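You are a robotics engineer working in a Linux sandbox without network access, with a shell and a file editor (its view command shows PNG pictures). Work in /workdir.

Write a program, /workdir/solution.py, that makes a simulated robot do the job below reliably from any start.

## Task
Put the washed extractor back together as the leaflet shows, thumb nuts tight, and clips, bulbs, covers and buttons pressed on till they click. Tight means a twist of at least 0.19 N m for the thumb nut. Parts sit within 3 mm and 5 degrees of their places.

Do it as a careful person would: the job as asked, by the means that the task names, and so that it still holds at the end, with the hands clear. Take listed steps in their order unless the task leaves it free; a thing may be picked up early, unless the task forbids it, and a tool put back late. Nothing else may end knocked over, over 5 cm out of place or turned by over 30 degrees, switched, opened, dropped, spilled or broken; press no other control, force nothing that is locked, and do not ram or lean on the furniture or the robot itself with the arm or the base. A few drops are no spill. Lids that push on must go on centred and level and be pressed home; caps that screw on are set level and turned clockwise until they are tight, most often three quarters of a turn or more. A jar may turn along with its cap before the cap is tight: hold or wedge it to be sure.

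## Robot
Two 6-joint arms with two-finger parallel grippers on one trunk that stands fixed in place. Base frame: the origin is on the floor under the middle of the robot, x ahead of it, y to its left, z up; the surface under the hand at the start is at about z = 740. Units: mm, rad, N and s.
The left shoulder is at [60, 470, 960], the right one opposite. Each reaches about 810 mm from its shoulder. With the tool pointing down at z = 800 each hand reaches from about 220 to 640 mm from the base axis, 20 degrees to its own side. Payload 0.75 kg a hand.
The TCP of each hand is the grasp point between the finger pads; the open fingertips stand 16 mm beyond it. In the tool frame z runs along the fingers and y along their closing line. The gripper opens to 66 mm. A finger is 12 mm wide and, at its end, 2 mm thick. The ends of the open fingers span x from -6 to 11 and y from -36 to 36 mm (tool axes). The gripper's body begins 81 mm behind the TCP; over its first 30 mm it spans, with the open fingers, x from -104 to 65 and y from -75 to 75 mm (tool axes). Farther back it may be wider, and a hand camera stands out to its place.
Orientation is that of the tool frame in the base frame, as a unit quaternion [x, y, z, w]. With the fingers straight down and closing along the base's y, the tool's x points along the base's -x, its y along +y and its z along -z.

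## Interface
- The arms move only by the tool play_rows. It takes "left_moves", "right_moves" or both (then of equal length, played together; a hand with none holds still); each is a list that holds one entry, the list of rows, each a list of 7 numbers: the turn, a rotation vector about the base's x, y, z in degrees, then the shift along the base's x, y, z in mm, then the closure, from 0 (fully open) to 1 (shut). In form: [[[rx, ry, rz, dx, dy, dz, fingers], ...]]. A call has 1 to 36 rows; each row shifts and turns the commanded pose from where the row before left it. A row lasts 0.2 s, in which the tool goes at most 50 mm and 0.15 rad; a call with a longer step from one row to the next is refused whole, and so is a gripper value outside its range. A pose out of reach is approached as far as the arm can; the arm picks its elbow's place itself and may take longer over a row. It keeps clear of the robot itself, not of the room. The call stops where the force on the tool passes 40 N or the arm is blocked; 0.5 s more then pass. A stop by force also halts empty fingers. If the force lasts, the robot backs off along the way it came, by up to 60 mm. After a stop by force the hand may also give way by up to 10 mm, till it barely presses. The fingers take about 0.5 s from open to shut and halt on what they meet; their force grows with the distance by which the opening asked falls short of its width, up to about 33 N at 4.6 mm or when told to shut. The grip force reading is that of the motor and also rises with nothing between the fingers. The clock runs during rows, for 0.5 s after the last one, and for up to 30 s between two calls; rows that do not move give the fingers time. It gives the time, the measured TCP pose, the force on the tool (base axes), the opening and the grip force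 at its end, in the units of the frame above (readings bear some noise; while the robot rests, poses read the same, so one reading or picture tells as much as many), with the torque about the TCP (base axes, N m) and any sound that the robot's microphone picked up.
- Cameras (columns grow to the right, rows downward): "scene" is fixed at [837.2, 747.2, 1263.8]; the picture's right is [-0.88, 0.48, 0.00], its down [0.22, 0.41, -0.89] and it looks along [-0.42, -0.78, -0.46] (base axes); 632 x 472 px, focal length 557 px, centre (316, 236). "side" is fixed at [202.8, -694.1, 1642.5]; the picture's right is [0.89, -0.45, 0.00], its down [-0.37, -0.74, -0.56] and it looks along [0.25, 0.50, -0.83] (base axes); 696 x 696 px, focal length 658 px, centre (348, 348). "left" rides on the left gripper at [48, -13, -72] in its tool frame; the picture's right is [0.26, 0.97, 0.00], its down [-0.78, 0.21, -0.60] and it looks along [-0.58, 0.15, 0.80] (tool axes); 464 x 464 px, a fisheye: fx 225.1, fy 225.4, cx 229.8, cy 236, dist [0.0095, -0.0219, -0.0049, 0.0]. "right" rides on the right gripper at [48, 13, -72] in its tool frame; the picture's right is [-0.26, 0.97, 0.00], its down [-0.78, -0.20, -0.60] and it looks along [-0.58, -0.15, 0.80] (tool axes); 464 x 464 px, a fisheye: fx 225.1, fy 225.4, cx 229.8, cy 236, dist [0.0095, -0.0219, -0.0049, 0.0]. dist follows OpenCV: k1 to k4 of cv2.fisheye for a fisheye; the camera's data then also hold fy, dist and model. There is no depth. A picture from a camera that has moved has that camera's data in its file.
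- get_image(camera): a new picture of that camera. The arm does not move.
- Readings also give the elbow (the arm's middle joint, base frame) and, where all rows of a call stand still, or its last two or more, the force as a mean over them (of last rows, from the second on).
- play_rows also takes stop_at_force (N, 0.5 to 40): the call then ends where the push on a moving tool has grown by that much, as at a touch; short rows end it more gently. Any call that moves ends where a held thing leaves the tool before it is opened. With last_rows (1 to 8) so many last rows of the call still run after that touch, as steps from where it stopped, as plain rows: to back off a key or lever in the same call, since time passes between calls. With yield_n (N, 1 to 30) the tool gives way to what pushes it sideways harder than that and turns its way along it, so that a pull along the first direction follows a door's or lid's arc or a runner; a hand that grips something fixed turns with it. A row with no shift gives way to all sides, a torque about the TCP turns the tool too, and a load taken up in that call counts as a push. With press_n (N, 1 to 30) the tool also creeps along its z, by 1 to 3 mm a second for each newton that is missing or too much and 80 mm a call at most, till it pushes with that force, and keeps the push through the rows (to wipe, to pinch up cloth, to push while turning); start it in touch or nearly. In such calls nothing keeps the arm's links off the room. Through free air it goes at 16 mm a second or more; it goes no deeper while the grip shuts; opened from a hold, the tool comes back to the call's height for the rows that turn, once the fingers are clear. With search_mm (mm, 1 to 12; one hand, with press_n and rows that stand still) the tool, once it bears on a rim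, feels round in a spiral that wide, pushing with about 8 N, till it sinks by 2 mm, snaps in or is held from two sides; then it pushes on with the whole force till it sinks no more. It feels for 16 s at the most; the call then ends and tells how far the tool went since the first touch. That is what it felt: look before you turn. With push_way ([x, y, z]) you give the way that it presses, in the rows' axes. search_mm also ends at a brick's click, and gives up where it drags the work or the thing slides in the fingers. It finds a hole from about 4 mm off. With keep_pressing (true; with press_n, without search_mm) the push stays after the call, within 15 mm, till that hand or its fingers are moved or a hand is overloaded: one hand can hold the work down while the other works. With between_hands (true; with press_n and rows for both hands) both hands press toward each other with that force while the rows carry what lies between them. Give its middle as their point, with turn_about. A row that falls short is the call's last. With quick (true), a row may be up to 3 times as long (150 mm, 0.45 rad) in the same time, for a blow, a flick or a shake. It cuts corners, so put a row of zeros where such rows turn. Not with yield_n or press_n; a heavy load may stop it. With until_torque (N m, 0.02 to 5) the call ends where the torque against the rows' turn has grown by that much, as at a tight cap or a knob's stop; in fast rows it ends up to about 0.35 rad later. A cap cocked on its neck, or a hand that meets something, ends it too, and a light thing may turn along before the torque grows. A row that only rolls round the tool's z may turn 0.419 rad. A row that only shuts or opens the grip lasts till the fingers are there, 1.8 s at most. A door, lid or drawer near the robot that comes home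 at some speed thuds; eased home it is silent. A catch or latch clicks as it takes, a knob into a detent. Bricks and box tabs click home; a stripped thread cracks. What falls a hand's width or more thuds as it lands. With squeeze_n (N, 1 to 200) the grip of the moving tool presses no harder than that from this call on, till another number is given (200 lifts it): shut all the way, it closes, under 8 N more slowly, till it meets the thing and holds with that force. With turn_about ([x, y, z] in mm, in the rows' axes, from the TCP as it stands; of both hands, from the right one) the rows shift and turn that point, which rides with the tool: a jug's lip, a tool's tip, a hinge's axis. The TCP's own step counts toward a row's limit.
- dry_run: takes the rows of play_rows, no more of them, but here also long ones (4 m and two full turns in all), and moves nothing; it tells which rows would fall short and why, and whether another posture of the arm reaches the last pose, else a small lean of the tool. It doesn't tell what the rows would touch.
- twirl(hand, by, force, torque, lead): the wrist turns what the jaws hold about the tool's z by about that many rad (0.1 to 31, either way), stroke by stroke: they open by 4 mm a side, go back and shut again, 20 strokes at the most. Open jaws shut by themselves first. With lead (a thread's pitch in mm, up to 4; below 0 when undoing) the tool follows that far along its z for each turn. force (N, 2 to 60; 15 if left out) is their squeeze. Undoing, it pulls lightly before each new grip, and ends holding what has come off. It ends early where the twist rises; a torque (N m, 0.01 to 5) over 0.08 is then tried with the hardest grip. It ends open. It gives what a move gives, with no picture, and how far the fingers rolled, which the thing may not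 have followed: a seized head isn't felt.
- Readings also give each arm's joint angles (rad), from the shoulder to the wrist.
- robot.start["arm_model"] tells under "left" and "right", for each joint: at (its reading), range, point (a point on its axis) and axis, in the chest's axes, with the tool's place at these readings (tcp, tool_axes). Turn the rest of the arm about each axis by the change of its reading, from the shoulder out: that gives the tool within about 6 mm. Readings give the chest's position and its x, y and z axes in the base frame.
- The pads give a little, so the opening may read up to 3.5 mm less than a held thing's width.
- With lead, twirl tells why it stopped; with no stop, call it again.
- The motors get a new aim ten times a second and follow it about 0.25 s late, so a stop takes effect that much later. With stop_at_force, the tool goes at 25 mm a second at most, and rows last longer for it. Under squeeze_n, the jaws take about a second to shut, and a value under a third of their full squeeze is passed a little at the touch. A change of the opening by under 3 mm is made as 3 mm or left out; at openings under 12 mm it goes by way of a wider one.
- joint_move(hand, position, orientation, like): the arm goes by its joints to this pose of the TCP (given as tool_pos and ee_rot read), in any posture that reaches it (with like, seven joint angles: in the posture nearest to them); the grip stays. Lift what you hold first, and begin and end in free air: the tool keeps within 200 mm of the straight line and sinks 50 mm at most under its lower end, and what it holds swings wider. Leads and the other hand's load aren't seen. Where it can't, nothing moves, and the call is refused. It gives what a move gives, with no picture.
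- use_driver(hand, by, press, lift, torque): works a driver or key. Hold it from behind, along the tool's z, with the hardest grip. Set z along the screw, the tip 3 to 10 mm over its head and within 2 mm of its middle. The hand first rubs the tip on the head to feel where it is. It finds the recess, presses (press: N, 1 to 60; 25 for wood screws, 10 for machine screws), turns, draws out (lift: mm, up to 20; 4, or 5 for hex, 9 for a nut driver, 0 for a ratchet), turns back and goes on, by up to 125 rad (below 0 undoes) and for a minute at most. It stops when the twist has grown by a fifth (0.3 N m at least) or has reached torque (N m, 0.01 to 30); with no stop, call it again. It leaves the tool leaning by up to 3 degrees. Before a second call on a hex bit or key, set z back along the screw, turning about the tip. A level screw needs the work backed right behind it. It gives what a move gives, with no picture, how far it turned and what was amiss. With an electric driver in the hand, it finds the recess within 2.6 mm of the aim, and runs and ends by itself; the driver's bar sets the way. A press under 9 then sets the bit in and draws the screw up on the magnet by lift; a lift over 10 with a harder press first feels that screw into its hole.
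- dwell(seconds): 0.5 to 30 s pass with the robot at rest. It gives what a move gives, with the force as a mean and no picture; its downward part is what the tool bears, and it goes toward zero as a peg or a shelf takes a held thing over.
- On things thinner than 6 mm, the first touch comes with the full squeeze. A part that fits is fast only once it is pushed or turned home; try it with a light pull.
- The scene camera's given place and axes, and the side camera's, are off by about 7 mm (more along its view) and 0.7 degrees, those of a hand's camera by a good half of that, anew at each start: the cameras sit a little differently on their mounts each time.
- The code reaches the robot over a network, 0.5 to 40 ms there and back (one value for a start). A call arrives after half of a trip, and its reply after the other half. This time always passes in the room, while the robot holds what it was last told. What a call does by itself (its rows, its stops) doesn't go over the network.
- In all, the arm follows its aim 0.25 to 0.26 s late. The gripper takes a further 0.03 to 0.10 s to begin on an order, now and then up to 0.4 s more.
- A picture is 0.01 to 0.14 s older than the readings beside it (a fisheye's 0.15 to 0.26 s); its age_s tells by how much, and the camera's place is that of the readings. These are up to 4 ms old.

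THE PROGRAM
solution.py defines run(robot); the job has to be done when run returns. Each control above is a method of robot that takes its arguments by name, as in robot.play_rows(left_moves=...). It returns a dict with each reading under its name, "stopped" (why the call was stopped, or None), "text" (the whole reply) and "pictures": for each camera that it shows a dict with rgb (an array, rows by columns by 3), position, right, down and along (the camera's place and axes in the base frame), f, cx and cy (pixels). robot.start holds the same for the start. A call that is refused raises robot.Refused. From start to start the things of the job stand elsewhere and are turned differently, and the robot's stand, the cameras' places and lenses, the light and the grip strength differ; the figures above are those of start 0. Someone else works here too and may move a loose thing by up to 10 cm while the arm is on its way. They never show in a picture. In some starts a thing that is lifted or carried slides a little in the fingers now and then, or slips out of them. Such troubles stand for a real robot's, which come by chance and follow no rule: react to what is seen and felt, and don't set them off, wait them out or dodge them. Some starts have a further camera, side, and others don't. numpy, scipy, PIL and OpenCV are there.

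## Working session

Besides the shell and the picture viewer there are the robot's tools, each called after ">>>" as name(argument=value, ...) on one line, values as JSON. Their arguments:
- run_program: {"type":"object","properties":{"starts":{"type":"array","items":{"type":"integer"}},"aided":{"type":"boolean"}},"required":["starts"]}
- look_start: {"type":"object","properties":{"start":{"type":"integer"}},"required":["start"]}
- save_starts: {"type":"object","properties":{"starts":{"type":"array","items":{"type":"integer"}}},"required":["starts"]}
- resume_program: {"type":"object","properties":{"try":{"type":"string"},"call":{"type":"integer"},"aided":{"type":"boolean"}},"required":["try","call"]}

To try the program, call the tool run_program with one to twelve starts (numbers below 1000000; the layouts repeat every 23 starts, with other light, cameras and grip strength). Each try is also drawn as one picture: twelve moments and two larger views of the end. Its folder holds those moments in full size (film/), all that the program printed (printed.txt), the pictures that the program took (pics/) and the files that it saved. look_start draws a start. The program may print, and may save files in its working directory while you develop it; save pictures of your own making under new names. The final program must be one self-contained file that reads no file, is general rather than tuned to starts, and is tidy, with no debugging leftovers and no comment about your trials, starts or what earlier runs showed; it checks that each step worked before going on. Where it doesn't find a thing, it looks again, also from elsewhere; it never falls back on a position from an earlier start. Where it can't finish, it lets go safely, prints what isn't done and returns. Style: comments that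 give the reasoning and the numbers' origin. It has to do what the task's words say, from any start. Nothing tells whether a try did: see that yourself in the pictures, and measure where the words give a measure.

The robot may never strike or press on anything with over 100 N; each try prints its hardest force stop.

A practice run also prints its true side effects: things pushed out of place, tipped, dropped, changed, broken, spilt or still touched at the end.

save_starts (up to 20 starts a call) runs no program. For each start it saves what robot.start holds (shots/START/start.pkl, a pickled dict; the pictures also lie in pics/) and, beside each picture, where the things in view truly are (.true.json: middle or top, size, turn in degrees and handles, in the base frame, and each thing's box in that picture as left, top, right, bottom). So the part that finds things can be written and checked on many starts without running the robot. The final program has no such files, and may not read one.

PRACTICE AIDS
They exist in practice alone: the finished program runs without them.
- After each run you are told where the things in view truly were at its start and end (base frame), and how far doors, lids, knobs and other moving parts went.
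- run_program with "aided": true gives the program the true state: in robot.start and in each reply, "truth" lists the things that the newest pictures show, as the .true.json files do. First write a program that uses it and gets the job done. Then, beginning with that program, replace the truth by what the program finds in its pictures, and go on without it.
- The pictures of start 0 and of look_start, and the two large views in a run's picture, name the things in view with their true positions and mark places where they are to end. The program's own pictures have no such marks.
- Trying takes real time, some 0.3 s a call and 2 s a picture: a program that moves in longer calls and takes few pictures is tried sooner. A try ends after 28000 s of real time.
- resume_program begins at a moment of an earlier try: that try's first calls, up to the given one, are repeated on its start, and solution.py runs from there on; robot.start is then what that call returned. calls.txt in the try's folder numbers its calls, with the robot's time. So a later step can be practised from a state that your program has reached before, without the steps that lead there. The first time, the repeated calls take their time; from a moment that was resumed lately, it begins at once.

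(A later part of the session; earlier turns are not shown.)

```bash
cd /workdir; cat src/40_arm.py src/60_survey.py src/65_scene.py
```

```text
# ----------------------------------------------------------------------------------------------
# One arm: readings, pictures and motion
# ----------------------------------------------------------------------------------------------

FULL_OPENING = 66.0
SQUEEZE = 30  # N, a little under the gripper's full force
# A finger in the tool frame, y counted outward from its pad: two convex pieces, and three edges
# of its outline with the background on their left. Measured in the hand cameras' pictures.
BLADE = np.array([(-0.8, 0, 16), (9, 0, 16), (9, 2, 16), (-0.8, 2, 16), (-21, 6, -40), (18, 23, -30), (18, 5, -30),
                  (-29, 10, -64), (14, 28, -52)])
KNUCKLE = np.array([(x, y, z) for y in (6, 28) for x, z in ((20, -37), (25, -43), (27, -49), (15, -78), (-27, -75))])
FINGER_EDGES = np.vstack([line((-15.1, 4.0, -23.2), (-0.8, 0, 16), 2.5), line((-0.8, 0, 16), (9, 0, 16), 1),
                          line((9, 2, 16), (14.5, 14.3, -11.6), 2.5)])


def both_fingers(points, opening):
    one = points + [0, opening / 2, 0]
    return one, one * [1, -1, 1]


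class Arm:
    def __init__(self, robot, name):
        self.robot, self.name, self.side = robot, name, 1 if name == "left" else -1
        start = robot.start
        self.kin = Kinematics(start["arm_model"][name], np.array(start["chest position"]).round())
        self.offsets = np.zeros(6)  # true joint angles less the read ones
        self.slack = np.zeros(6)  # where in its dead band each joint's command stands
        self.closure, self.sounds = 0.0, ""
        self.failed = []  # tool poses at which something went wrong
        self.cast = np.ones(3, np.float32)
        heading = self.side * 5 * DEG  # parked high over its own side, out of the other arm's way
        self.parking = pose(tool_axes(heading, 0), self.kin.shoulder + 330 * toward(heading) + 30 * UP)
        self.read(start)
        self.given_mount = inverse(self.kin.forward(self.q)) @ Picture(start["pictures"][name]).given
        self.mount = self.given_mount.copy()  # the camera's true pose in the tool frame

    def read(self, reply):
        name = self.name
        self.q = self.kin.solve(pose(Rotation.from_quat(reply[name + "_ee_rot"]).as_matrix(), reply[name + "_tool_pos"]))
        self.width = reply[name + "_width"]
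        self.force = np.array(reply[name + "_wrist_force"])
        self.reply = reply
        self.sounds += "".join(text for text in reply["text"].splitlines() if text.startswith("heard"))

    @property
    def pose(self):
        return self.kin.forward(self.q + self.offsets)

    # ---- pictures

    def look(self):
        return self.develop(Picture(self.robot.get_image(camera=self.name)["pictures"][self.name]))

    def develop(self, picture, margin=2):
        """Give a picture its true pose and strike out the fingers, with a margin in pixels."""
        if not hasattr(picture, "q"):
            picture.q, picture.width = self.kin.solve(picture.given @ inverse(self.given_mount)), self.width
        picture.tool = self.kin.forward(picture.q + self.offsets)
        picture.pose, picture.cast = picture.tool @ self.mount, self.cast
        covered = np.zeros_like(picture.disc)
        covered[415:] = 1  # the gripper's rail
        for piece in (*both_fingers(BLADE, picture.width), *both_fingers(KNUCKLE, picture.width)):
            P = apply(inverse(self.mount), piece)
            P = P[cv2.convexHull((P[:, :2] / np.maximum(P[:, 2:], 1)).astype(np.float32), returnPoints=False)[:, 0]]
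            outline = np.linspace(P, np.roll(P, -1, 0), 6, endpoint=False, axis=1).reshape(-1, 3)
            cv2.fillPoly(covered, [np.round(picture.project(outline)).astype(np.int32)], 1)
        picture.free = picture.disc & (1 - cv2.dilate(covered, np.ones((2 * margin + 1,) * 2, np.uint8)))
        return picture

    def fit_fingers(self, pictures):
        """Where the open fingers stand before the camera. In the mean of many pictures they alone
        stay sharp. The mount is off by some millimetres, but hardly turned."""
        view, mean = copy.copy(pictures[0]), np.mean([p.pale() for p in pictures], 0)
        view.pose, view.free = self.given_mount, view.disc
        one = FINGER_EDGES + [0, view.width / 2, 0, 0, 0, 0]
        edges = [(np.vstack([one, one * [1, -1, 1, -1, 1, -1]]), mean)]
        fits = [Fit(view, pose(p=shift), lambda T: edges, (14, 10, 7, 5, 3, 2, 2), pose(), [5] * 3 + [0.2 * DEG] * 3)
                for shift in np.vstack([np.zeros(3), 5 * np.eye(3), -5 * np.eye(3)])]
        return max(fits, key=lambda fit: fit.support)

    # ---- motion

    def play(self, rows, **options):
        self.read(self.robot.play_rows(**{self.name + "_moves": [rows]}, **options))
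        return self.reply

    def still(self, count):
        return [[0, 0, 0, 0, 0, 0, self.closure]] * count

    def dead_band(self):
        """Half the angle by which a joint's command can move before friction lets the joint
        follow, as slow ramps show it; the shoulder's grows with its load."""
        reach = norm(self.kin.wrist(self.pose)[:2])
        return np.array([0.25, np.interp(reach, (300, 560), (0.55, 0.85)), 0.25, 0.06, 0.06, 0.2]) * DEG

    def drive(self, goals, rest=1, **options):
        """Take the arm through true joint angles. Each joint's command runs ahead of the joint by
        its dead band, so that the joint turns round when the path does; that of a joint which
        is to stay goes to the middle of the band, where small errors don't move it."""
        band, start, q, slack, rows = self.dead_band(), self.q, self.q, self.slack, []
        command = self.kin.forward(q + slack)
        for goal in np.array(goals) - self.offsets:
            slack = np.where(np.abs(goal - q) > 0.05 * DEG, np.sign(goal - q) * np.maximum(band, slack * np.sign(goal - q)), 0.6 * slack)
            q, target = goal, self.kin.forward(goal + slack)
            shift, turn = target[:3, 3] - command[:3, 3], to_rotvec(target[:3, :3] @ command[:3, :3].T)
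            n = int(max(norm(shift) / 49, norm(turn) / 0.148)) + 1
            rows += [[*(turn / DEG / n).tolist(), *(shift / n).tolist(), self.closure]] * n
            command = target
        rows += self.still(rest)
        for first in range(0, len(rows), 36):
            if self.play(rows[first:first + 36], **options)["stopped"]:
                self.slack = np.zeros(6)  # after a stop the command is the measured pose
                return
        stuck = np.abs(self.q - start) < 0.12 * DEG
        self.slack = np.where(stuck, np.clip(slack + q - self.q, -2 * band, 2 * band), np.clip(slack, -band, band))

    def follow(self, path, **options):
        self.drive([self.kin.solve(T) for T in path], **options)

    def line(self, T, step=25.0, **options):
        self.follow(self.kin.straight(self.pose, T, step), **options)

    def swing(self, T, **options):
        self.follow(self.kin.swing(self.pose, T), **options)

    def steer(self, T, point, **options):
        """A short move that brings a point of the tool to where it would be at T. The waist and
        the shoulder stick most, so the wrist takes up small errors by leaning a little."""
        now = self.pose
        rise = (apply(T, point) - apply(now, point))[2]
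        base = raised(now, rise) if abs(rise) > 1.5 else now
        error = np.r_[apply(T, point) - apply(base, point), to_rotvec(T[:3, :3] @ base[:3, :3].T)]
        if norm(error[:3]) > 4 or norm(error[3:]) > 2 * DEG:
            return self.line(T, 12, **options)
        q = self.kin.solve(base)
        weights = 1 / np.array([0.25, 0.25, 0.7, 1.2 * DEG, 1.2 * DEG, 0.5 * DEG])
        ease = np.array([0.15, 0.3 if abs(rise) > 3 else 0.1, 0.5, 2, 2, 1]) * DEG
        A = weights[:, None] * self.kin.jacobian(q, apply(base, point)) * ease
        step = ease * np.linalg.solve(A.T @ A + np.eye(6), A.T @ (weights * error))
        self.drive(np.linspace(self.q + self.offsets, q + step, int(abs(rise) / 10) + 2)[1:], **options)

    def settle(self, T, point, within=1.0, tries=4):
        """Correct by the readings until the point is within so many mm sideways, twice that in height."""
        for _ in range(tries):
            if norm((apply(T, point) - apply(self.pose, point)) * [1, 1, 0.5]) < within and norm(gap(self.pose, T)[3:]) < 1.5 * DEG:
                break
            self.steer(T, point)

    def press(self, force, search=0.0):
        """Push straight down with so many N, feeling round for a hole within so many mm."""
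        self.play(self.still(5 if search else 12), press_n=force, push_way=[0, 0, -1], **({"search_mm": search} if search else {}))
        self.slack = np.zeros(6)

    def ease(self):
        """Stop pushing, or the hand would drop when it opens."""
        self.play(self.still(5), press_n=1, push_way=[0, 0, -1])

    def preset(self, opening):
        """The opening for the moves to come."""
        self.closure = float(np.clip(1 - opening / FULL_OPENING, 0, 1))

    def open(self, opening, rest=3):
        self.preset(opening)
        self.play(self.still(rest))

    def shut(self, squeeze=SQUEEZE):
        self.preset(0)
        self.play(self.still(4), squeeze_n=squeeze)

    def within_reach(self, T, spare=24):
        """T, drawn toward the shoulder as far as needed."""
        while self.kin.reach_left(T) < spare:
            T = shifted(T, -4 * toward(self.kin.bearing(T[:3, 3])))
        return T

    def park(self):
        if norm(gap(self.pose, self.parking)[:3]) > 40:
            self.swing(self.parking)


def calibrate(arms, views, fingers, body):
    """Joint offsets, camera mounts and the body's pose that explain the views, each an arm, a
    picture and the body's pose in the camera. The spreads are what the readings are off by."""
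    noise = np.array([0.6] * 3 + [0.15 * DEG] * 3)
    spread = np.array([1, 1, 1, 2.5, 2.5, 2.5]) * DEG
    units = np.array([1, 1, 1, DEG, DEG, DEG])

    def adopt(x):
        for arm, own in zip(arms, x[4:].reshape(2, 12)):
            arm.offsets = own[:6] * spread
            arm.mount = inverse(fingers[arm].pose @ small(own[6:] * units)) @ arm.given_mount
        return pose(rot_z(yaw_of(body) + x[3] * DEG), [*(body[:2, 3] + x[:2]), TABLE + BODY_HEIGHT + x[2]])

    def misfit(x):
        back = inverse(adopt(x))
        out = [gap(inverse(M), back @ arm.kin.forward(p.q + arm.offsets) @ arm.mount) / noise for arm, p, M in views]
        for arm, own in zip(arms, x[4:].reshape(2, 12)):
            out += [own[:6], (own[6:] * units) @ np.linalg.cholesky(fingers[arm].information)]
        return np.concatenate(out + [x[:4] / [50, 50, 3, 10]])

    return adopt(least_squares(misfit, np.zeros(28), loss="soft_l1", f_scale=2).x)


# ----------------------------------------------------------------------------------------------
# The first look round
# ----------------------------------------------------------------------------------------------

def locate_body(arms, robot):
    """A first pose of the body, good to a few centimetres."""
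    pictures = [arm.develop(Picture(robot.start["pictures"][arm.name]), 20) for arm in arms]
    fits = [search_body(p, body_guesses(p)) for p in pictures]
    for arm in arms:
        arm.park()
    elsewhere = [(arm, y) for y in (60, 260) for arm in arms]
    while not any(fit.support > 0.6 and fit.count > 150 for fit in fits):
        if not elsewhere:
            return None
        arm, y = elsewhere.pop(0)
        arm.swing(pose(tool_axes(0, 15 * DEG), (400, arm.side * y, 1000)))
        picture = arm.develop(arm.look(), 20)
        fits = [search_body(picture, body_guesses(picture))]
        arm.park()
    best = max(fits, key=lambda fit: fit.support ** 3 * fit.count).pose
    return pose(rot_z(yaw_of(best)), [*best[:2, 3], TABLE + BODY_HEIGHT])


def survey_poses(arm, body):
    """In along the near part of the arm's side, round the body with the wrist turned every way
    (which tells the joints' offsets apart), and to and fro over the middle and the far part."""
    side, z = arm.side, TABLE + 180
    near = [pose(tool_axes(side * heading * DEG, 0), (390, side * y, z)) for y, heading in ((570, 0), (380, -15), (190, 15), (20, -20))]
    aim, over = body[:3, 3] + [-10, side * 50, 0], []
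    for turn, tilt, height in ((85, 12, 120), (40, 35, 110), (0, -8, 150), (-40, 35, 110), (-85, 12, 120)):
        heading = arm.kin.bearing(aim) + side * turn * DEG
        over.append(pose(tool_axes(heading, tilt * DEG), aim + height * (UP - 0.7 * np.tan(tilt * DEG) * toward(heading))))
    spots = [(body[0, 3] + 100, side * body[1, 3] + 70, 26), (520, 230, 12), (510, 410, 10), (510, 590, 10), (650, 540, 28), (640, 330, 28)]
    far = [pose(tool_axes(arm.kin.bearing((x, side * y)), tilt * DEG), (x, side * y, z)) for x, y, tilt in spots]
    return [arm.within_reach(T) for T in near + over + far]


def body_views(pictures, body, rough):
    """The body's pose in the camera for each picture that shows much of it from near by."""
    views = []
    for arm, picture in pictures:
        if arm.develop(picture).sees(apply(body, TOP_EDGES[:, :3])).sum() < 200 or norm(gap(picture.pose, body)[:3]) > 400:
            continue
        guesses = [body]
        if rough:
            guesses += [T for T in body_guesses(picture) if norm(gap(T, body) * [1, 1, 1, 300, 300, 300]) < 150]
        fit = search_body(picture, guesses)
        if fit.support > 0.75 and fit.count > 150:
            views.append((arm, picture, inverse(picture.pose) @ fit.pose))
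    return views


def survey(arms, body):
    """Pictures of the whole table; they also calibrate the arms. Gives them and the body's pose."""
    pictures, fingers = [], {}
    for arm in arms:
        own = []
        for T in survey_poses(arm, body):
            arm.swing(T)
            own.append(arm.look())
        arm.park()
        fingers[arm] = arm.fit_fingers(own)
        arm.mount = inverse(fingers[arm].pose) @ arm.given_mount
        pictures += [(arm, picture) for picture in own]
    for rough in (True, False):
        views = body_views(pictures, body, rough)
        body = calibrate(arms, views, fingers, body)
    for arm in arms:
        arm.cast = colour_cast([picture for owner, picture, _ in views if owner is arm], body)
    return [arm.develop(picture) for arm, picture in pictures], body


# ----------------------------------------------------------------------------------------------
# What stands where
# ----------------------------------------------------------------------------------------------

LEAFLET = [Box(40, 200, 0, 308, x=40)]  # leaning back by 26 degrees, with its prop behind it
TRAY_RIM = 15.0
HOLES = [Cylinder(54.4, -36, 99, *FAN), Box(31.8, 18.9, -18, 99, *POCKET)] + [Box(36, 57, -33, 99, *well) for well in WELLS]
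FITTINGS = ([Cylinder(3, 0, 14, *p) for p in STUDS] + [Cylinder(3, 0, 11, *p) for p in (*PEGS, *DISCS.values())]
            + [Cylinder(r, 0, h, *p) for p in SOCKETS for r, h in ((10.5, 9), (17.5, 4))])


def find_leaflet(pictures, body):
    """Its foot is a light line against its own shadow, some way behind the body."""
    x, y, yaw = (a.reshape(-1, 1, 1) for a in np.meshgrid(np.arange(150, 330, 4), np.arange(-80, 81, 40), np.arange(-24, 25, 2) * DEG))
    back = np.concatenate([np.cos(yaw), np.sin(yaw), 0 * yaw], 2)
    foot = np.concatenate([body[0, 3] + x, body[1, 3] + y, TABLE + 0 * x], 2)
    P = (foot + np.linspace(-195, 195, 14)[:, None] * np.cross(UP, back)).reshape(-1, 3)
    step, total, count = 4 * np.repeat(back[:, 0], 14, 0), np.zeros(len(P)), np.zeros(len(P))
    for picture in pictures:
        if norm(picture.pose[:2, 3] - body[:2, 3]) < 250:
            pale, shown = np.log(picture.pale() + 15), picture.sees(P, [(BODY, body)])
            behind, before = (picture.sample(pale, picture.pixels(P + s * step)) for s in (1, -1))
            total, count = total + shown * np.clip(behind - before, -0.2, 0.2), count + shown
    best = (total / (count + 1)).reshape(-1, 14).sum(1).argmax()
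    return pose(rot_z(yaw[best, 0, 0]) @ rot_y(26 * DEG), foot[best, 0])


class Ground:
    """The table seen from above, each spot from the picture that shows it best: the trays, and
    where it is flat."""
    STEP = 4.0

    def __init__(self, pictures, things):
        self.grid = level_grid((180, -760), (860, 760), TABLE + TRAY_FLOOR, self.STEP)
        P = self.grid.reshape(-1, 3)
        blur, colour = np.full(len(P), np.inf), np.zeros((len(P), 3), np.float32)
        for picture in pictures:
            d = picture.pose[:3, 3] - P
            own = (d * d).sum(1) / d[:, 2]
            better = np.flatnonzero(own < blur)
            better = better[picture.sees(P[better], things)]
            blur[better], colour[better] = own[better], picture.sample(picture.raw, picture.pixels(P[better])) / picture.cast
        red, green, blue = cv2.split(cv2.blur(colour.reshape(self.grid.shape), (2, 2)) + 1)
        teal = (green > 1.11 * red) & (np.abs(blue / green - 1.03) < 0.1) & (green > 60)
        grey = (np.abs(red / green - 1) < 0.06) & (np.abs(blue / green - 1) < 0.09) & (green > 60) & (green < 185)
        self.trays = []
        for outline in cv2.findContours(cv2.morphologyEx(teal.astype(np.uint8), cv2.MORPH_OPEN, np.ones((2, 2))), cv2.RETR_EXTERNAL, cv2.CHAIN_APPROX_SIMPLE)[0]:
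            middle, size, turn = cv2.minAreaRect(outline)
            half = np.array(size) * self.STEP / 2
            if 90 < half.min() < 150 and 140 < half.max() < 200:
                self.trays.append((half, pose(rot_z(turn * DEG), [*(P[0, :2] + np.array(middle) * self.STEP), TABLE])))
        self.floor = np.where(grey.ravel(), TABLE, np.nan)
        for half, T in self.trays:
            off = Box(*half, 0, 0).beside(apply(inverse(T), P))
            self.floor[off < 6] = np.nan
            self.floor[off < -12] = TABLE + TRAY_FLOOR
        self.floor = self.floor.reshape(teal.shape)

    def solids(self):
        """The trays' rims and floors."""
        return [([Box(4, half[1], 0, TRAY_RIM, x=s * (half[0] - 4)) for s in (-1, 1)]
                 + [Box(half[0], 4, 0, TRAY_RIM, y=s * (half[1] - 4)) for s in (-1, 1)], T) for half, T in self.trays]

    def floor_at(self, P):
        column, row = np.round((P[:, :2] - self.grid[0, 0, :2]) / self.STEP).astype(int).T
        return self.floor[row.clip(0, self.floor.shape[0] - 1), column.clip(0, self.floor.shape[1] - 1)]


def look_at_all(picture, kinds, things):
    """Sightings in the middle of a picture, their merits lowered where they are far or seen aslant."""
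    eye, ray = picture.pose[:3, 3], picture.pose[:3, :3] @ picture.ray((232, 140))
    sightings = detect(picture, kinds, eye + ray * (TABLE - eye[2]) / min(ray[2], -0.6), 260, things)
    for sighting in sightings:
        d = eye - sighting.middle
        sighting.merit *= min(1, 300 / norm(d)) * min(1, 1.2 * d[2] / norm(d))
    return sightings


def overlap(a, b):
    """Whether two sightings claim the same room."""
    big, little = sorted((a, b), key=lambda s: -s.kind.radius)
    inner = apply(inverse(big.pose), little.middle[None])
    return distance(big.kind.solids[:1], inner * [1, 1, 0] + big.kind.solids[0].high * UP)[0] < 0.6 * little.kind.radius


def pool(sightings, wanted, known=()):
    """The likeliest parts, so many of each kind. A sighting gains by others that agree with it."""
    def worth(sighting):
        same = sorted((s.merit for s in sightings if s.kind is sighting.kind and norm(s.middle - sighting.middle) < 7), reverse=True)
        return sighting.merit + 0.15 * sum(same[:3]) + 0.15 * (sighting.kind.radius > 40)

    found = []
    for sighting in sorted((s for s in sightings if s.merit > 0.4), key=worth, reverse=True):
        if sum(s.kind is sighting.kind for s in found) < wanted.get(sighting.kind, 0) and not any(overlap(sighting, s) for s in (*found, *known)):
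            found.append(sighting)
    return found
```

```bash
cd /workdir; cat src/70_plan.py src/72_planner.py src/75_steps.py
```

```text
# ----------------------------------------------------------------------------------------------
# Grips, and the room that they need
# ----------------------------------------------------------------------------------------------

PAD = np.array([4.0, 0.0, 12.0])  # the point of the tool that is brought onto a part's axis
TILTS = (0, 8, 15, 21, 27, 32, 36, 40, 44, 48, 52, -10, -20, -28, -35)
STEEP = (40, 45, 50, 55, 60, 65)  # a lying part is stood up by leaning the hand the other way
ALL_ROUND = range(0, 360, 15)
# How a standing part is gripped: the lowest fingertip's height over its foot, and the width
# between the pads for each heading of the hand in the part's frame.
TAB = {90: 8, 270: 8, 0: 36, 180: 36}
GRIPS = {kind: (tip, width if isinstance(width, dict) else dict.fromkeys(ALL_ROUND, width)) for kind, tip, width in (
    (IMPELLER, 7, 22), (GUARD, 8, 22), (CHARCOAL, 12, TAB), (GREASE, 10, {90: 8, 270: 8, 0: 44, 180: 44}), (CUP, 22, {0: 33, 180: 33}),
    (NUT, 4, 24.6), (CLIP, 8, 15.6), (BULB, 14, 16), (COVER, 15, 43), *((b, 7, 20) for b in BUTTONS.values()))}
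HOLLOWS = {IMPELLER: [Cylinder(41, 3, 99)]}
ROBOT_BASE = [Box(180, 700, 0, 880)]  # the hand is kept out of this by the arm's own control


def edge_points(corners, pairs, step):
    return np.vstack([np.linspace(corners[a], corners[b], int(norm(corners[a] - corners[b]) / step) + 2) for a, b in pairs])


def box_points(low, high, step):
    axes = [np.linspace(a, b, int((b - a) / step) + 2) for a, b in zip(low, high)]
    return np.stack(np.meshgrid(*axes), -1).reshape(-1, 3)


FINGER_POINTS = np.vstack([edge_points(BLADE, ((0, 1), (2, 3), (0, 4), (1, 6), (2, 5), (3, 7), (5, 8)), 6), KNUCKLE])
# The gripper's body fills its given bounds only as a cross: the rail, a housing, the camera.
HAND_POINTS = np.vstack([box_points((-24, -75, -111), (24, 75, -77), 14), box_points((-104, -24, -130), (-45, 24, -91), 14),
                         *(np.linspace((x, -25, z), (x, 25, z), 7) for x, z in ((45, -75), (56, -68), (66, -77), (58, -90)))])


@functools.cache
def hand_cloud(opening):
    """Points on the gripper, and the room that each should have: more the farther it is from the tips."""
    points = np.vstack([*both_fingers(FINGER_POINTS, opening), HAND_POINTS])
    return points, 1.5 + 0.04 * np.linalg.norm(points - [4, 0, 16], axis=1).clip(0, 100) * (points[:, 2] < 8)


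def tilt_of(T):
    """In degrees; above 0 the camera is on the hand's lower side."""
    return np.degrees(np.arctan2(-T[2, 0], -T[2, 2]))


@functools.cache
def grasp(kind, heading, tilt):
    """The tool's pose in the frame of a standing part."""
    R = tool_axes(heading * DEG, tilt * DEG)
    drop = -((BLADE[:2] - PAD) @ R[2]).min()
    return pose(R, (GRIPS[kind][0] + drop if kind is not BULB else 19.5) * UP - R @ PAD)


class Grip:
    """A tool pose on a part. Two grips have the same key if the part sits alike in the fingers.
    Askew, the pads turn the part as they close; lift is how far over its place it is let go."""

    def __init__(self, key, tool, width, cost=0.0, askew=0.0, lift=0.0):
        self.key, self.tool, self.width, self.cost, self.askew, self.lift = key, tool, width, cost, askew, lift
        self.opening = None


def grips(kind, T, picking, lifts):
    """Every way to have a part at T in the hand."""
    if not is_lying(T):
        for (heading, width), lift in itertools.product(GRIPS[kind][1].items(), lifts):
            ends = kind in (CHARCOAL, GREASE) and heading % 180 == 0  # a tab's ends give a poor hold on its turn
            for tilt in TILTS if kind is not BULB else {*TILTS, *STEEP, *(-a for a in STEEP)}:
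                yield Grip((tilt, heading % 180) if kind.period else tilt, raised(T @ grasp(kind, heading, tilt), lift), width,
                           12 * ends + lift, lift=lift)
        return
    middle, axis = apply(T, (0, 0, 19.5 if kind is BULB else kind.height / 2)), np.arctan2(T[1, 2], T[0, 2])
    for askew in (0, 15, -15, 30, -30, 45, -45) if picking else (0,):
        for sense in (1, -1):
            for key in (*STEEP, 63, 70, 80, 90, 100, 108, 114, 117, 120, 124, 128, 135):  # the tilt once the part stands
                R = tool_axes(axis + askew * DEG + (sense < 0) * np.pi, sense * (key - 90) * DEG)
                yield Grip(sense * key, pose(R, middle - R @ PAD), 2 * kind.radius, abs(askew), askew * DEG)
            for tilt in (*TILTS, 24) if abs(askew) < 20 else ():  # by its two ends, only to bring it nearer
                R = tool_axes(axis + askew * DEG + sense * np.pi / 2, tilt * DEG)
                yield Grip((tilt, sense), pose(R, apply(T, (0, 0, kind.height / 2)) - R @ PAD), kind.height, 15 + abs(askew), askew * DEG)


def room(obstacles, P, wanted, cap=8.0, enough=0.0):
    """How much more room than wanted the tightest of the points has, up to a cap."""
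    least = min(cap, 3 * (P[:, 2] - TABLE - wanted).min() + 2)
    for solids, hollows, back, origin, radius, top in obstacles:
        near = (P[:, 2] - wanted - cap < origin[2] + top) & (np.abs(P[:, :2] - origin[:2]).max(1) - wanted - cap < radius)
        if near.any():
            inside = apply(back, P[near])
            d = distance(solids, inside)
            least = min(least, ((np.maximum(d, -distance(hollows, inside)) if hollows else d) - wanted[near]).min())
            if least < enough:
                break
    return least


def strain(arm, T):
    """What a tool pose costs by the arm's posture, also 25 mm higher; None if it can't be taken."""
    if norm(arm.kin.wrist(T)) > arm.kin.upper + arm.kin.fore:
        return None
    spare = min(arm.kin.spare(T), arm.kin.spare(raised(T, 25)))
    if spare < 0:
        return None
    q, tilt = arm.kin.solve(T) / DEG, tilt_of(T)
    grazing = max(0, tilt - 27)  # the camera then sees the work nearly edge on
    return (abs(tilt) + grazing + 0.6 * max(0, 40 - spare) + 6 * max(0, 10 - spare) + 0.04 * abs(q[5]) + 0.05 * abs(q[3])
            + 0.5 * max(0, 28 - q[4]))


def tightness(obstacles, grip):
    """What a grip costs by what stands round it and over it, and the opening to come and go with."""
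    width = grip.width / np.cos(grip.askew) + 14 * abs(np.tan(grip.askew))
    for play, share, cost in ((14, 1.0, 0), (8, 0.4, 60)):  # with a poorer margin where it has to be
        opening = min(FULL_OPENING, round(width + play))
        points, wanted = hand_cloud(opening)
        least = room(obstacles, apply(grip.tool, points), share * wanted)
        if least >= 0:
            least = min(least, room(obstacles, apply(raised(grip.tool, 30), points), share * wanted))
        if least >= 0:
            return cost + 3 * (8 - least), opening
    return np.inf, None


class Options:
    """An arm's grips on a part at one pose, by key. The costly check for room is made on demand."""

    def __init__(self, arm, kind, T, obstacles, picking=False, lifts=(0,), weight=1.0):
        self.obstacles, self.by_key, self.checked = obstacles, {}, {}
        for grip in grips(kind, T, picking, lifts):
            cost = strain(arm, grip.tool)
            if cost is not None:
                cost += 60 * sum(norm(gap(failed, grip.tool) * [1, 1, 1, 90, 90, 90]) < 35 for failed in arm.failed)
                grip.cost = weight * (grip.cost + cost)
                self.by_key.setdefault(grip.key, []).append(grip)
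        for some in self.by_key.values():
            some.sort(key=lambda grip: grip.cost)
        self.bound = {key: some[0].cost for key, some in self.by_key.items()}

    def best(self, key):
        if key not in self.checked:
            best = None
            for grip in self.by_key[key]:
                if best and grip.cost >= best.cost:
                    break
                more, grip.opening = tightness(self.obstacles, grip)
                grip.cost += more
                best = cheapest([best, grip]) if grip.opening else best
            self.checked[key] = best
        return self.checked[key]

    def easiest(self):
        best = None
        for key in sorted(self.bound, key=self.bound.get):
            if not best or self.bound[key] < best.cost:
                best = cheapest([best, self.best(key)])
        return best


def cheapest(things):
    return min(filter(None, things), key=lambda thing: thing.cost, default=None)


def cost_of(thing):
    return thing.cost if thing else np.inf


# ----------------------------------------------------------------------------------------------
# Planning: which arm takes a part, with which grip, and where it is set down on the way
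# ----------------------------------------------------------------------------------------------

class Scene:
    """All that is known to stand on the table. Fitted parts have their poses in the body's frame."""

    def __init__(self, body, leaflet, ground):
        self.body, self.leaflet, self.ground = body, leaflet, ground
        self.loose, self.fitted = [], []

    def parts(self, skip=None):
        return ([(p.kind, p.pose) for p in self.loose if p is not skip]
                + [(p.kind, self.body @ p.pose) for p in self.fitted if p is not skip])

    def missing(self):
        counts = {kind: count - sum(k is kind for k, _ in self.parts()) for kind, count in COUNTS.items()}
        return {kind: count for kind, count in counts.items() if count > 0}

    def covers(self, skip=None):
        """What can hide the body from a camera."""
        return [(kind.solids, T) for kind, T in self.parts(skip)]

    def things(self, skip=None):
        """What can hide a part from a camera."""
        return [(BODY, self.body), (LEAFLET, self.leaflet)] + self.covers(skip)

    def floor(self, P):
        """The height of the flat surface under each point; NaN where none is known."""
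        own = apply(inverse(self.body), P * [1, 1, 0]) * [1, 1, 0]
        off = BODY[0].beside(own)
        return np.where(off > 2, self.ground.floor_at(P), np.where((off < -2) & (distance(HOLES, own) > 1), self.body[2, 3], np.nan))

    def flat_spots(self):
        P = level_grid((250, -600), (740, 600), 0, 10).reshape(-1, 3)
        P[:, 2] = np.where(BODY[0].beside(apply(inverse(self.body), P)) < 0, self.body[2, 3], self.ground.floor_at(P))
        return P[np.isfinite(P[:, 2])]

    def bears(self, spot, kind):
        """Whether the part would stand firm there; a large one may bridge an opening of the body."""
        if kind.radius < 40:
            return bool(np.all(self.floor(circle(*spot, 0.6 * kind.radius + 8 + 10 * (kind is BULB))[:, :3]) == spot[2]))
        ring = circle(0, 0, 0, 47, 10)[:, :3]
        ring = ring[self.floor(spot + ring) == spot[2]]
        return len(ring) > 0 and (ring @ circle(0, 0, 0, 1)[:, :3].T).max(0).min() > 20

    def obstacles(self, skip=None, more=()):
        """Solids, the hollows in them, the inverse of their pose, their radius and their top."""
        out = [(BODY, HOLES, self.body, 215, 0), (FITTINGS, [], self.body, 215, 14), (LEAFLET, [], self.leaflet, 400, 300),
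               (ROBOT_BASE, [], pose(), 700, 880)]
        out += [(solids, [], T, 215, TRAY_RIM) for solids, T in self.ground.solids()]
        out += [(kind.solids, HOLLOWS.get(kind, []), T, kind.radius + kind.height * is_lying(T), kind.height + 10 * is_lying(T))
                for kind, T in (*self.parts(skip), *more)]
        return [(solids, hollows, inverse(T), T[:3, 3], radius, top) for solids, hollows, T, radius, top in out]


class Move:
    """One arm picks a part up and brings it to a goal: its seat, or a resting place on the way."""

    def __init__(self, arm, pick, place, goal, seat=None):
        self.arm, self.pick, self.place, self.goal, self.seat = arm, pick, place, goal, seat
        self.cost = pick.cost + place.cost


def match(arm, picks, places, goal):
    """The cheapest move with the same hold at both ends, or None."""
    best, bounds = None, {key: picks.bound[key] + places.bound[key] for key in picks.bound if key in places.bound}
    for key in sorted(bounds, key=bounds.get):
        if bounds[key] < cost_of(best) and picks.best(key) and places.best(key):
            best = cheapest([best, Move(arm, picks.best(key), places.best(key), goal)])
    return best


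class Planner:
    """The moves that bring one part to one seat. Fitting it is finer work than picking it up, so
    the hand's posture counts double there."""
    DETOUR = 60  # what it costs to set a part down on the way

    def __init__(self, scene, arms, part, seat):
        self.scene, self.arms, self.part, self.kind, self.goal = scene, arms, part, part.kind, scene.body @ seat.at(seat.depth)
        self.picks = {arm: Options(arm, self.kind, part.pose, scene.obstacles(), picking=True) for arm in arms}
        self.places = {arm: self.options_at(arm, self.goal, lifts=seat.lifts, weight=2) for arm in arms}
        self.direct = cheapest(match(arm, self.picks[arm], self.places[arm], self.goal) for arm in arms)
        if self.direct:
            self.direct.seat = seat
        ends = sum(cost_of(cheapest(options[arm].easiest() for arm in arms)) for options in (self.picks, self.places))
        self.estimate = min(cost_of(self.direct), ends + self.DETOUR + 40)

    def options_at(self, arm, T, **how):
        return Options(arm, self.kind, T, self.scene.obstacles(self.part, [(self.kind, T)]), **how)

    def move(self):
        """The first move, or None."""
        return self.direct if cost_of(self.direct) <= self.estimate else cheapest([self.direct, self.relayed()])

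    def resting_places(self):
        """Poses in which the part can wait, the likeliest to serve first."""
        kind, scene, out = self.kind, self.scene, []
        givers, takers = ([arm for arm in self.arms if options[arm].easiest()] for options in (self.picks, self.places))
        if not takers or not givers:
            return
        spots, obstacles = scene.flat_spots(), scene.obstacles(self.part)
        far = sum(np.min([np.maximum(np.hypot(*(spots - arm.kin.shoulder)[:, :2].T), 540) for arm in arms], 0) ** 3 for arms in (givers, takers))
        far = far + 2e4 * np.hypot(*(spots - self.goal[:3, 3])[:, :2].T) + 1e6 * np.maximum(320 - spots[:, 0], 0)  # the table ends near the robot
        shape = np.vstack([kind.rims[::2, :3], [0, 0, 0], 0.5 * kind.rims[::4, :3]])
        for spot in spots[np.argsort(far)[:2500]]:
            if any(norm(spot - taken) < 22 for taken in out) or not scene.bears(spot, kind):
                continue
            for yaw in np.arange(0, 360 if kind is BULB else 180 if kind.period else 1, 30 if kind is BULB else 15) * DEG + yaw_of(scene.body):
                T = lying(kind, spot, yaw, spot[2]) if kind is BULB else pose(rot_z(yaw), spot)
                P = apply(T, shape)
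                P[:, 2] = np.maximum(P[:, 2], spot[2] + 6)
                if room(obstacles, P, np.full(len(P), 5.0), 0) >= 0:
                    out.append(spot)
                    yield T

    def relayed(self):
        """The first of two moves by way of a resting place, or None."""
        best, served = None, 0
        for T in itertools.islice(self.resting_places(), 250):
            there = {arm: self.options_at(arm, T) for arm in self.arms}
            second = cheapest(match(arm, there[arm], self.places[arm], self.goal) for arm in self.arms)
            first = second and cheapest(match(arm, self.picks[arm], there[arm], T) for arm in self.arms)
            if first:
                first.cost += second.cost + self.DETOUR
                best, served = cheapest([best, first]), served + 1
                if served > 12:
                    break
        return best


def choose(scene, arms, seats):
    """The part and the move to go on with, sharing out like parts at the least cost; or None."""
    parts = [part for part in scene.loose if part.kind is seats[0].kind]
    plans = {(part, seat): Planner(scene, arms, part, seat) for part in parts for seat in seats}
    shares = [list(zip(some, order)) for some in itertools.permutations(parts, min(len(parts), len(seats)))
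              for order in itertools.permutations(seats)]
    for share in sorted(shares, key=lambda share: sum(min(plans[pair].estimate, 999) for pair in share)):
        for pair in sorted(share, key=lambda pair: plans[pair].estimate):
            if plans[pair].move:
                return pair[0], plans[pair].move
    return None


def second_grip(scene, arms, part, seat):
    """The easiest grip on a part that stands in its seat, as a move that goes nowhere; or None."""
    found = {arm: Options(arm, part.kind, part.pose, scene.obstacles()).easiest() for arm in arms}
    return cheapest(Move(arm, grip, grip, part.pose, seat) for arm, grip in found.items() if grip)


class Sweep:
    """The headings (degrees) between which an arm can turn a nut with one tilt of the hand."""
    OPENING = 36

    def __init__(self, arm, tilt, headings, cost):
        self.arm, self.tilt, self.high, self.low = arm, tilt, headings[-1], headings[0]
        self.cost = cost + 3000 / (self.high - self.low)  # short strokes are many strokes


def sweeps(arm, tilt, ends, obstacles):
    """Every stretch of headings over which the hand can hold a nut at both ends of its way."""
    bearing, (points, wanted), run = arm.kin.bearing(ends[0][:3, 3]) / DEG, hand_cloud(Sweep.OPENING), []
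    for heading in bearing + np.arange(-120, 121, 7.5):
        tools = [pose(rot_z(heading * DEG), T[:3, 3]) @ grasp(NUT, 0, tilt) for T in ends]
        costs = [strain(arm, T) for T in tools]
        if None in costs or room(obstacles, apply(tools[-1], points), 0.7 * wanted) < 0:
            run = []
            continue
        run.append((heading, max(costs)))
        for first in range(len(run) - 4):
            yield Sweep(arm, tilt, [h for h, _ in run[first:]], max(cost for _, cost in run[first:]))


def best_sweep(scene, arms, nut, seat):
    ends, obstacles = [scene.body @ seat.at(z) for z in (seat.rest, seat.depth)], scene.obstacles(nut)
    return cheapest(sweep for arm in arms for tilt in TILTS if tilt >= 0 for sweep in sweeps(arm, tilt, ends, obstacles))

# ----------------------------------------------------------------------------------------------
# The leaflet's steps
# ----------------------------------------------------------------------------------------------

class Seat:
    """Where a part belongs in the body's frame, and the heights of its foot: it meets what guides
    it at `mouth`, its own weight takes it down to `rest`, and it ends at `depth`. A part that is
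    well guided may be let go higher by one of the `lifts`."""

    def __init__(self, kind, place, mouth, rest, depth=None, lifts=(0,)):
        self.kind, self.place, self.mouth, self.rest, self.lifts = kind, np.array(place), mouth, rest, lifts
        self.depth = rest if depth is None else depth

    def at(self, z):
        return pose(p=(*self.place, z))


STEPS = [[Seat(IMPELLER, FAN, 0, -36, lifts=(0, 8, 16))],
         [Seat(NUT, FAN, -6, -12.5, -18.5)],
         [Seat(GUARD, FAN, 14, 0)],
         [Seat(NUT, stud, 14, 9, 3) for stud in STUDS],
         [Seat(CHARCOAL, well, 0, -32.5, lifts=(0, 10, 20)) for well in WELLS],
         [Seat(GREASE, well, 0, -7) for well in WELLS],
         [Seat(CLIP, peg, 11, 1, 0) for peg in PEGS],
         [Seat(BULB, socket, 9, 1, 0) for socket in SOCKETS],
         [Seat(COVER, socket, 6, 1, 0) for socket in SOCKETS],
         [Seat(CUP, POCKET, 0, -18)],
         *([Seat(BUTTONS[colour], disc, 11, 1, 0)] for colour, disc in DISCS.items())]
CLICKING = (CLIP, BULB, COVER, *BUTTONS.values())
```

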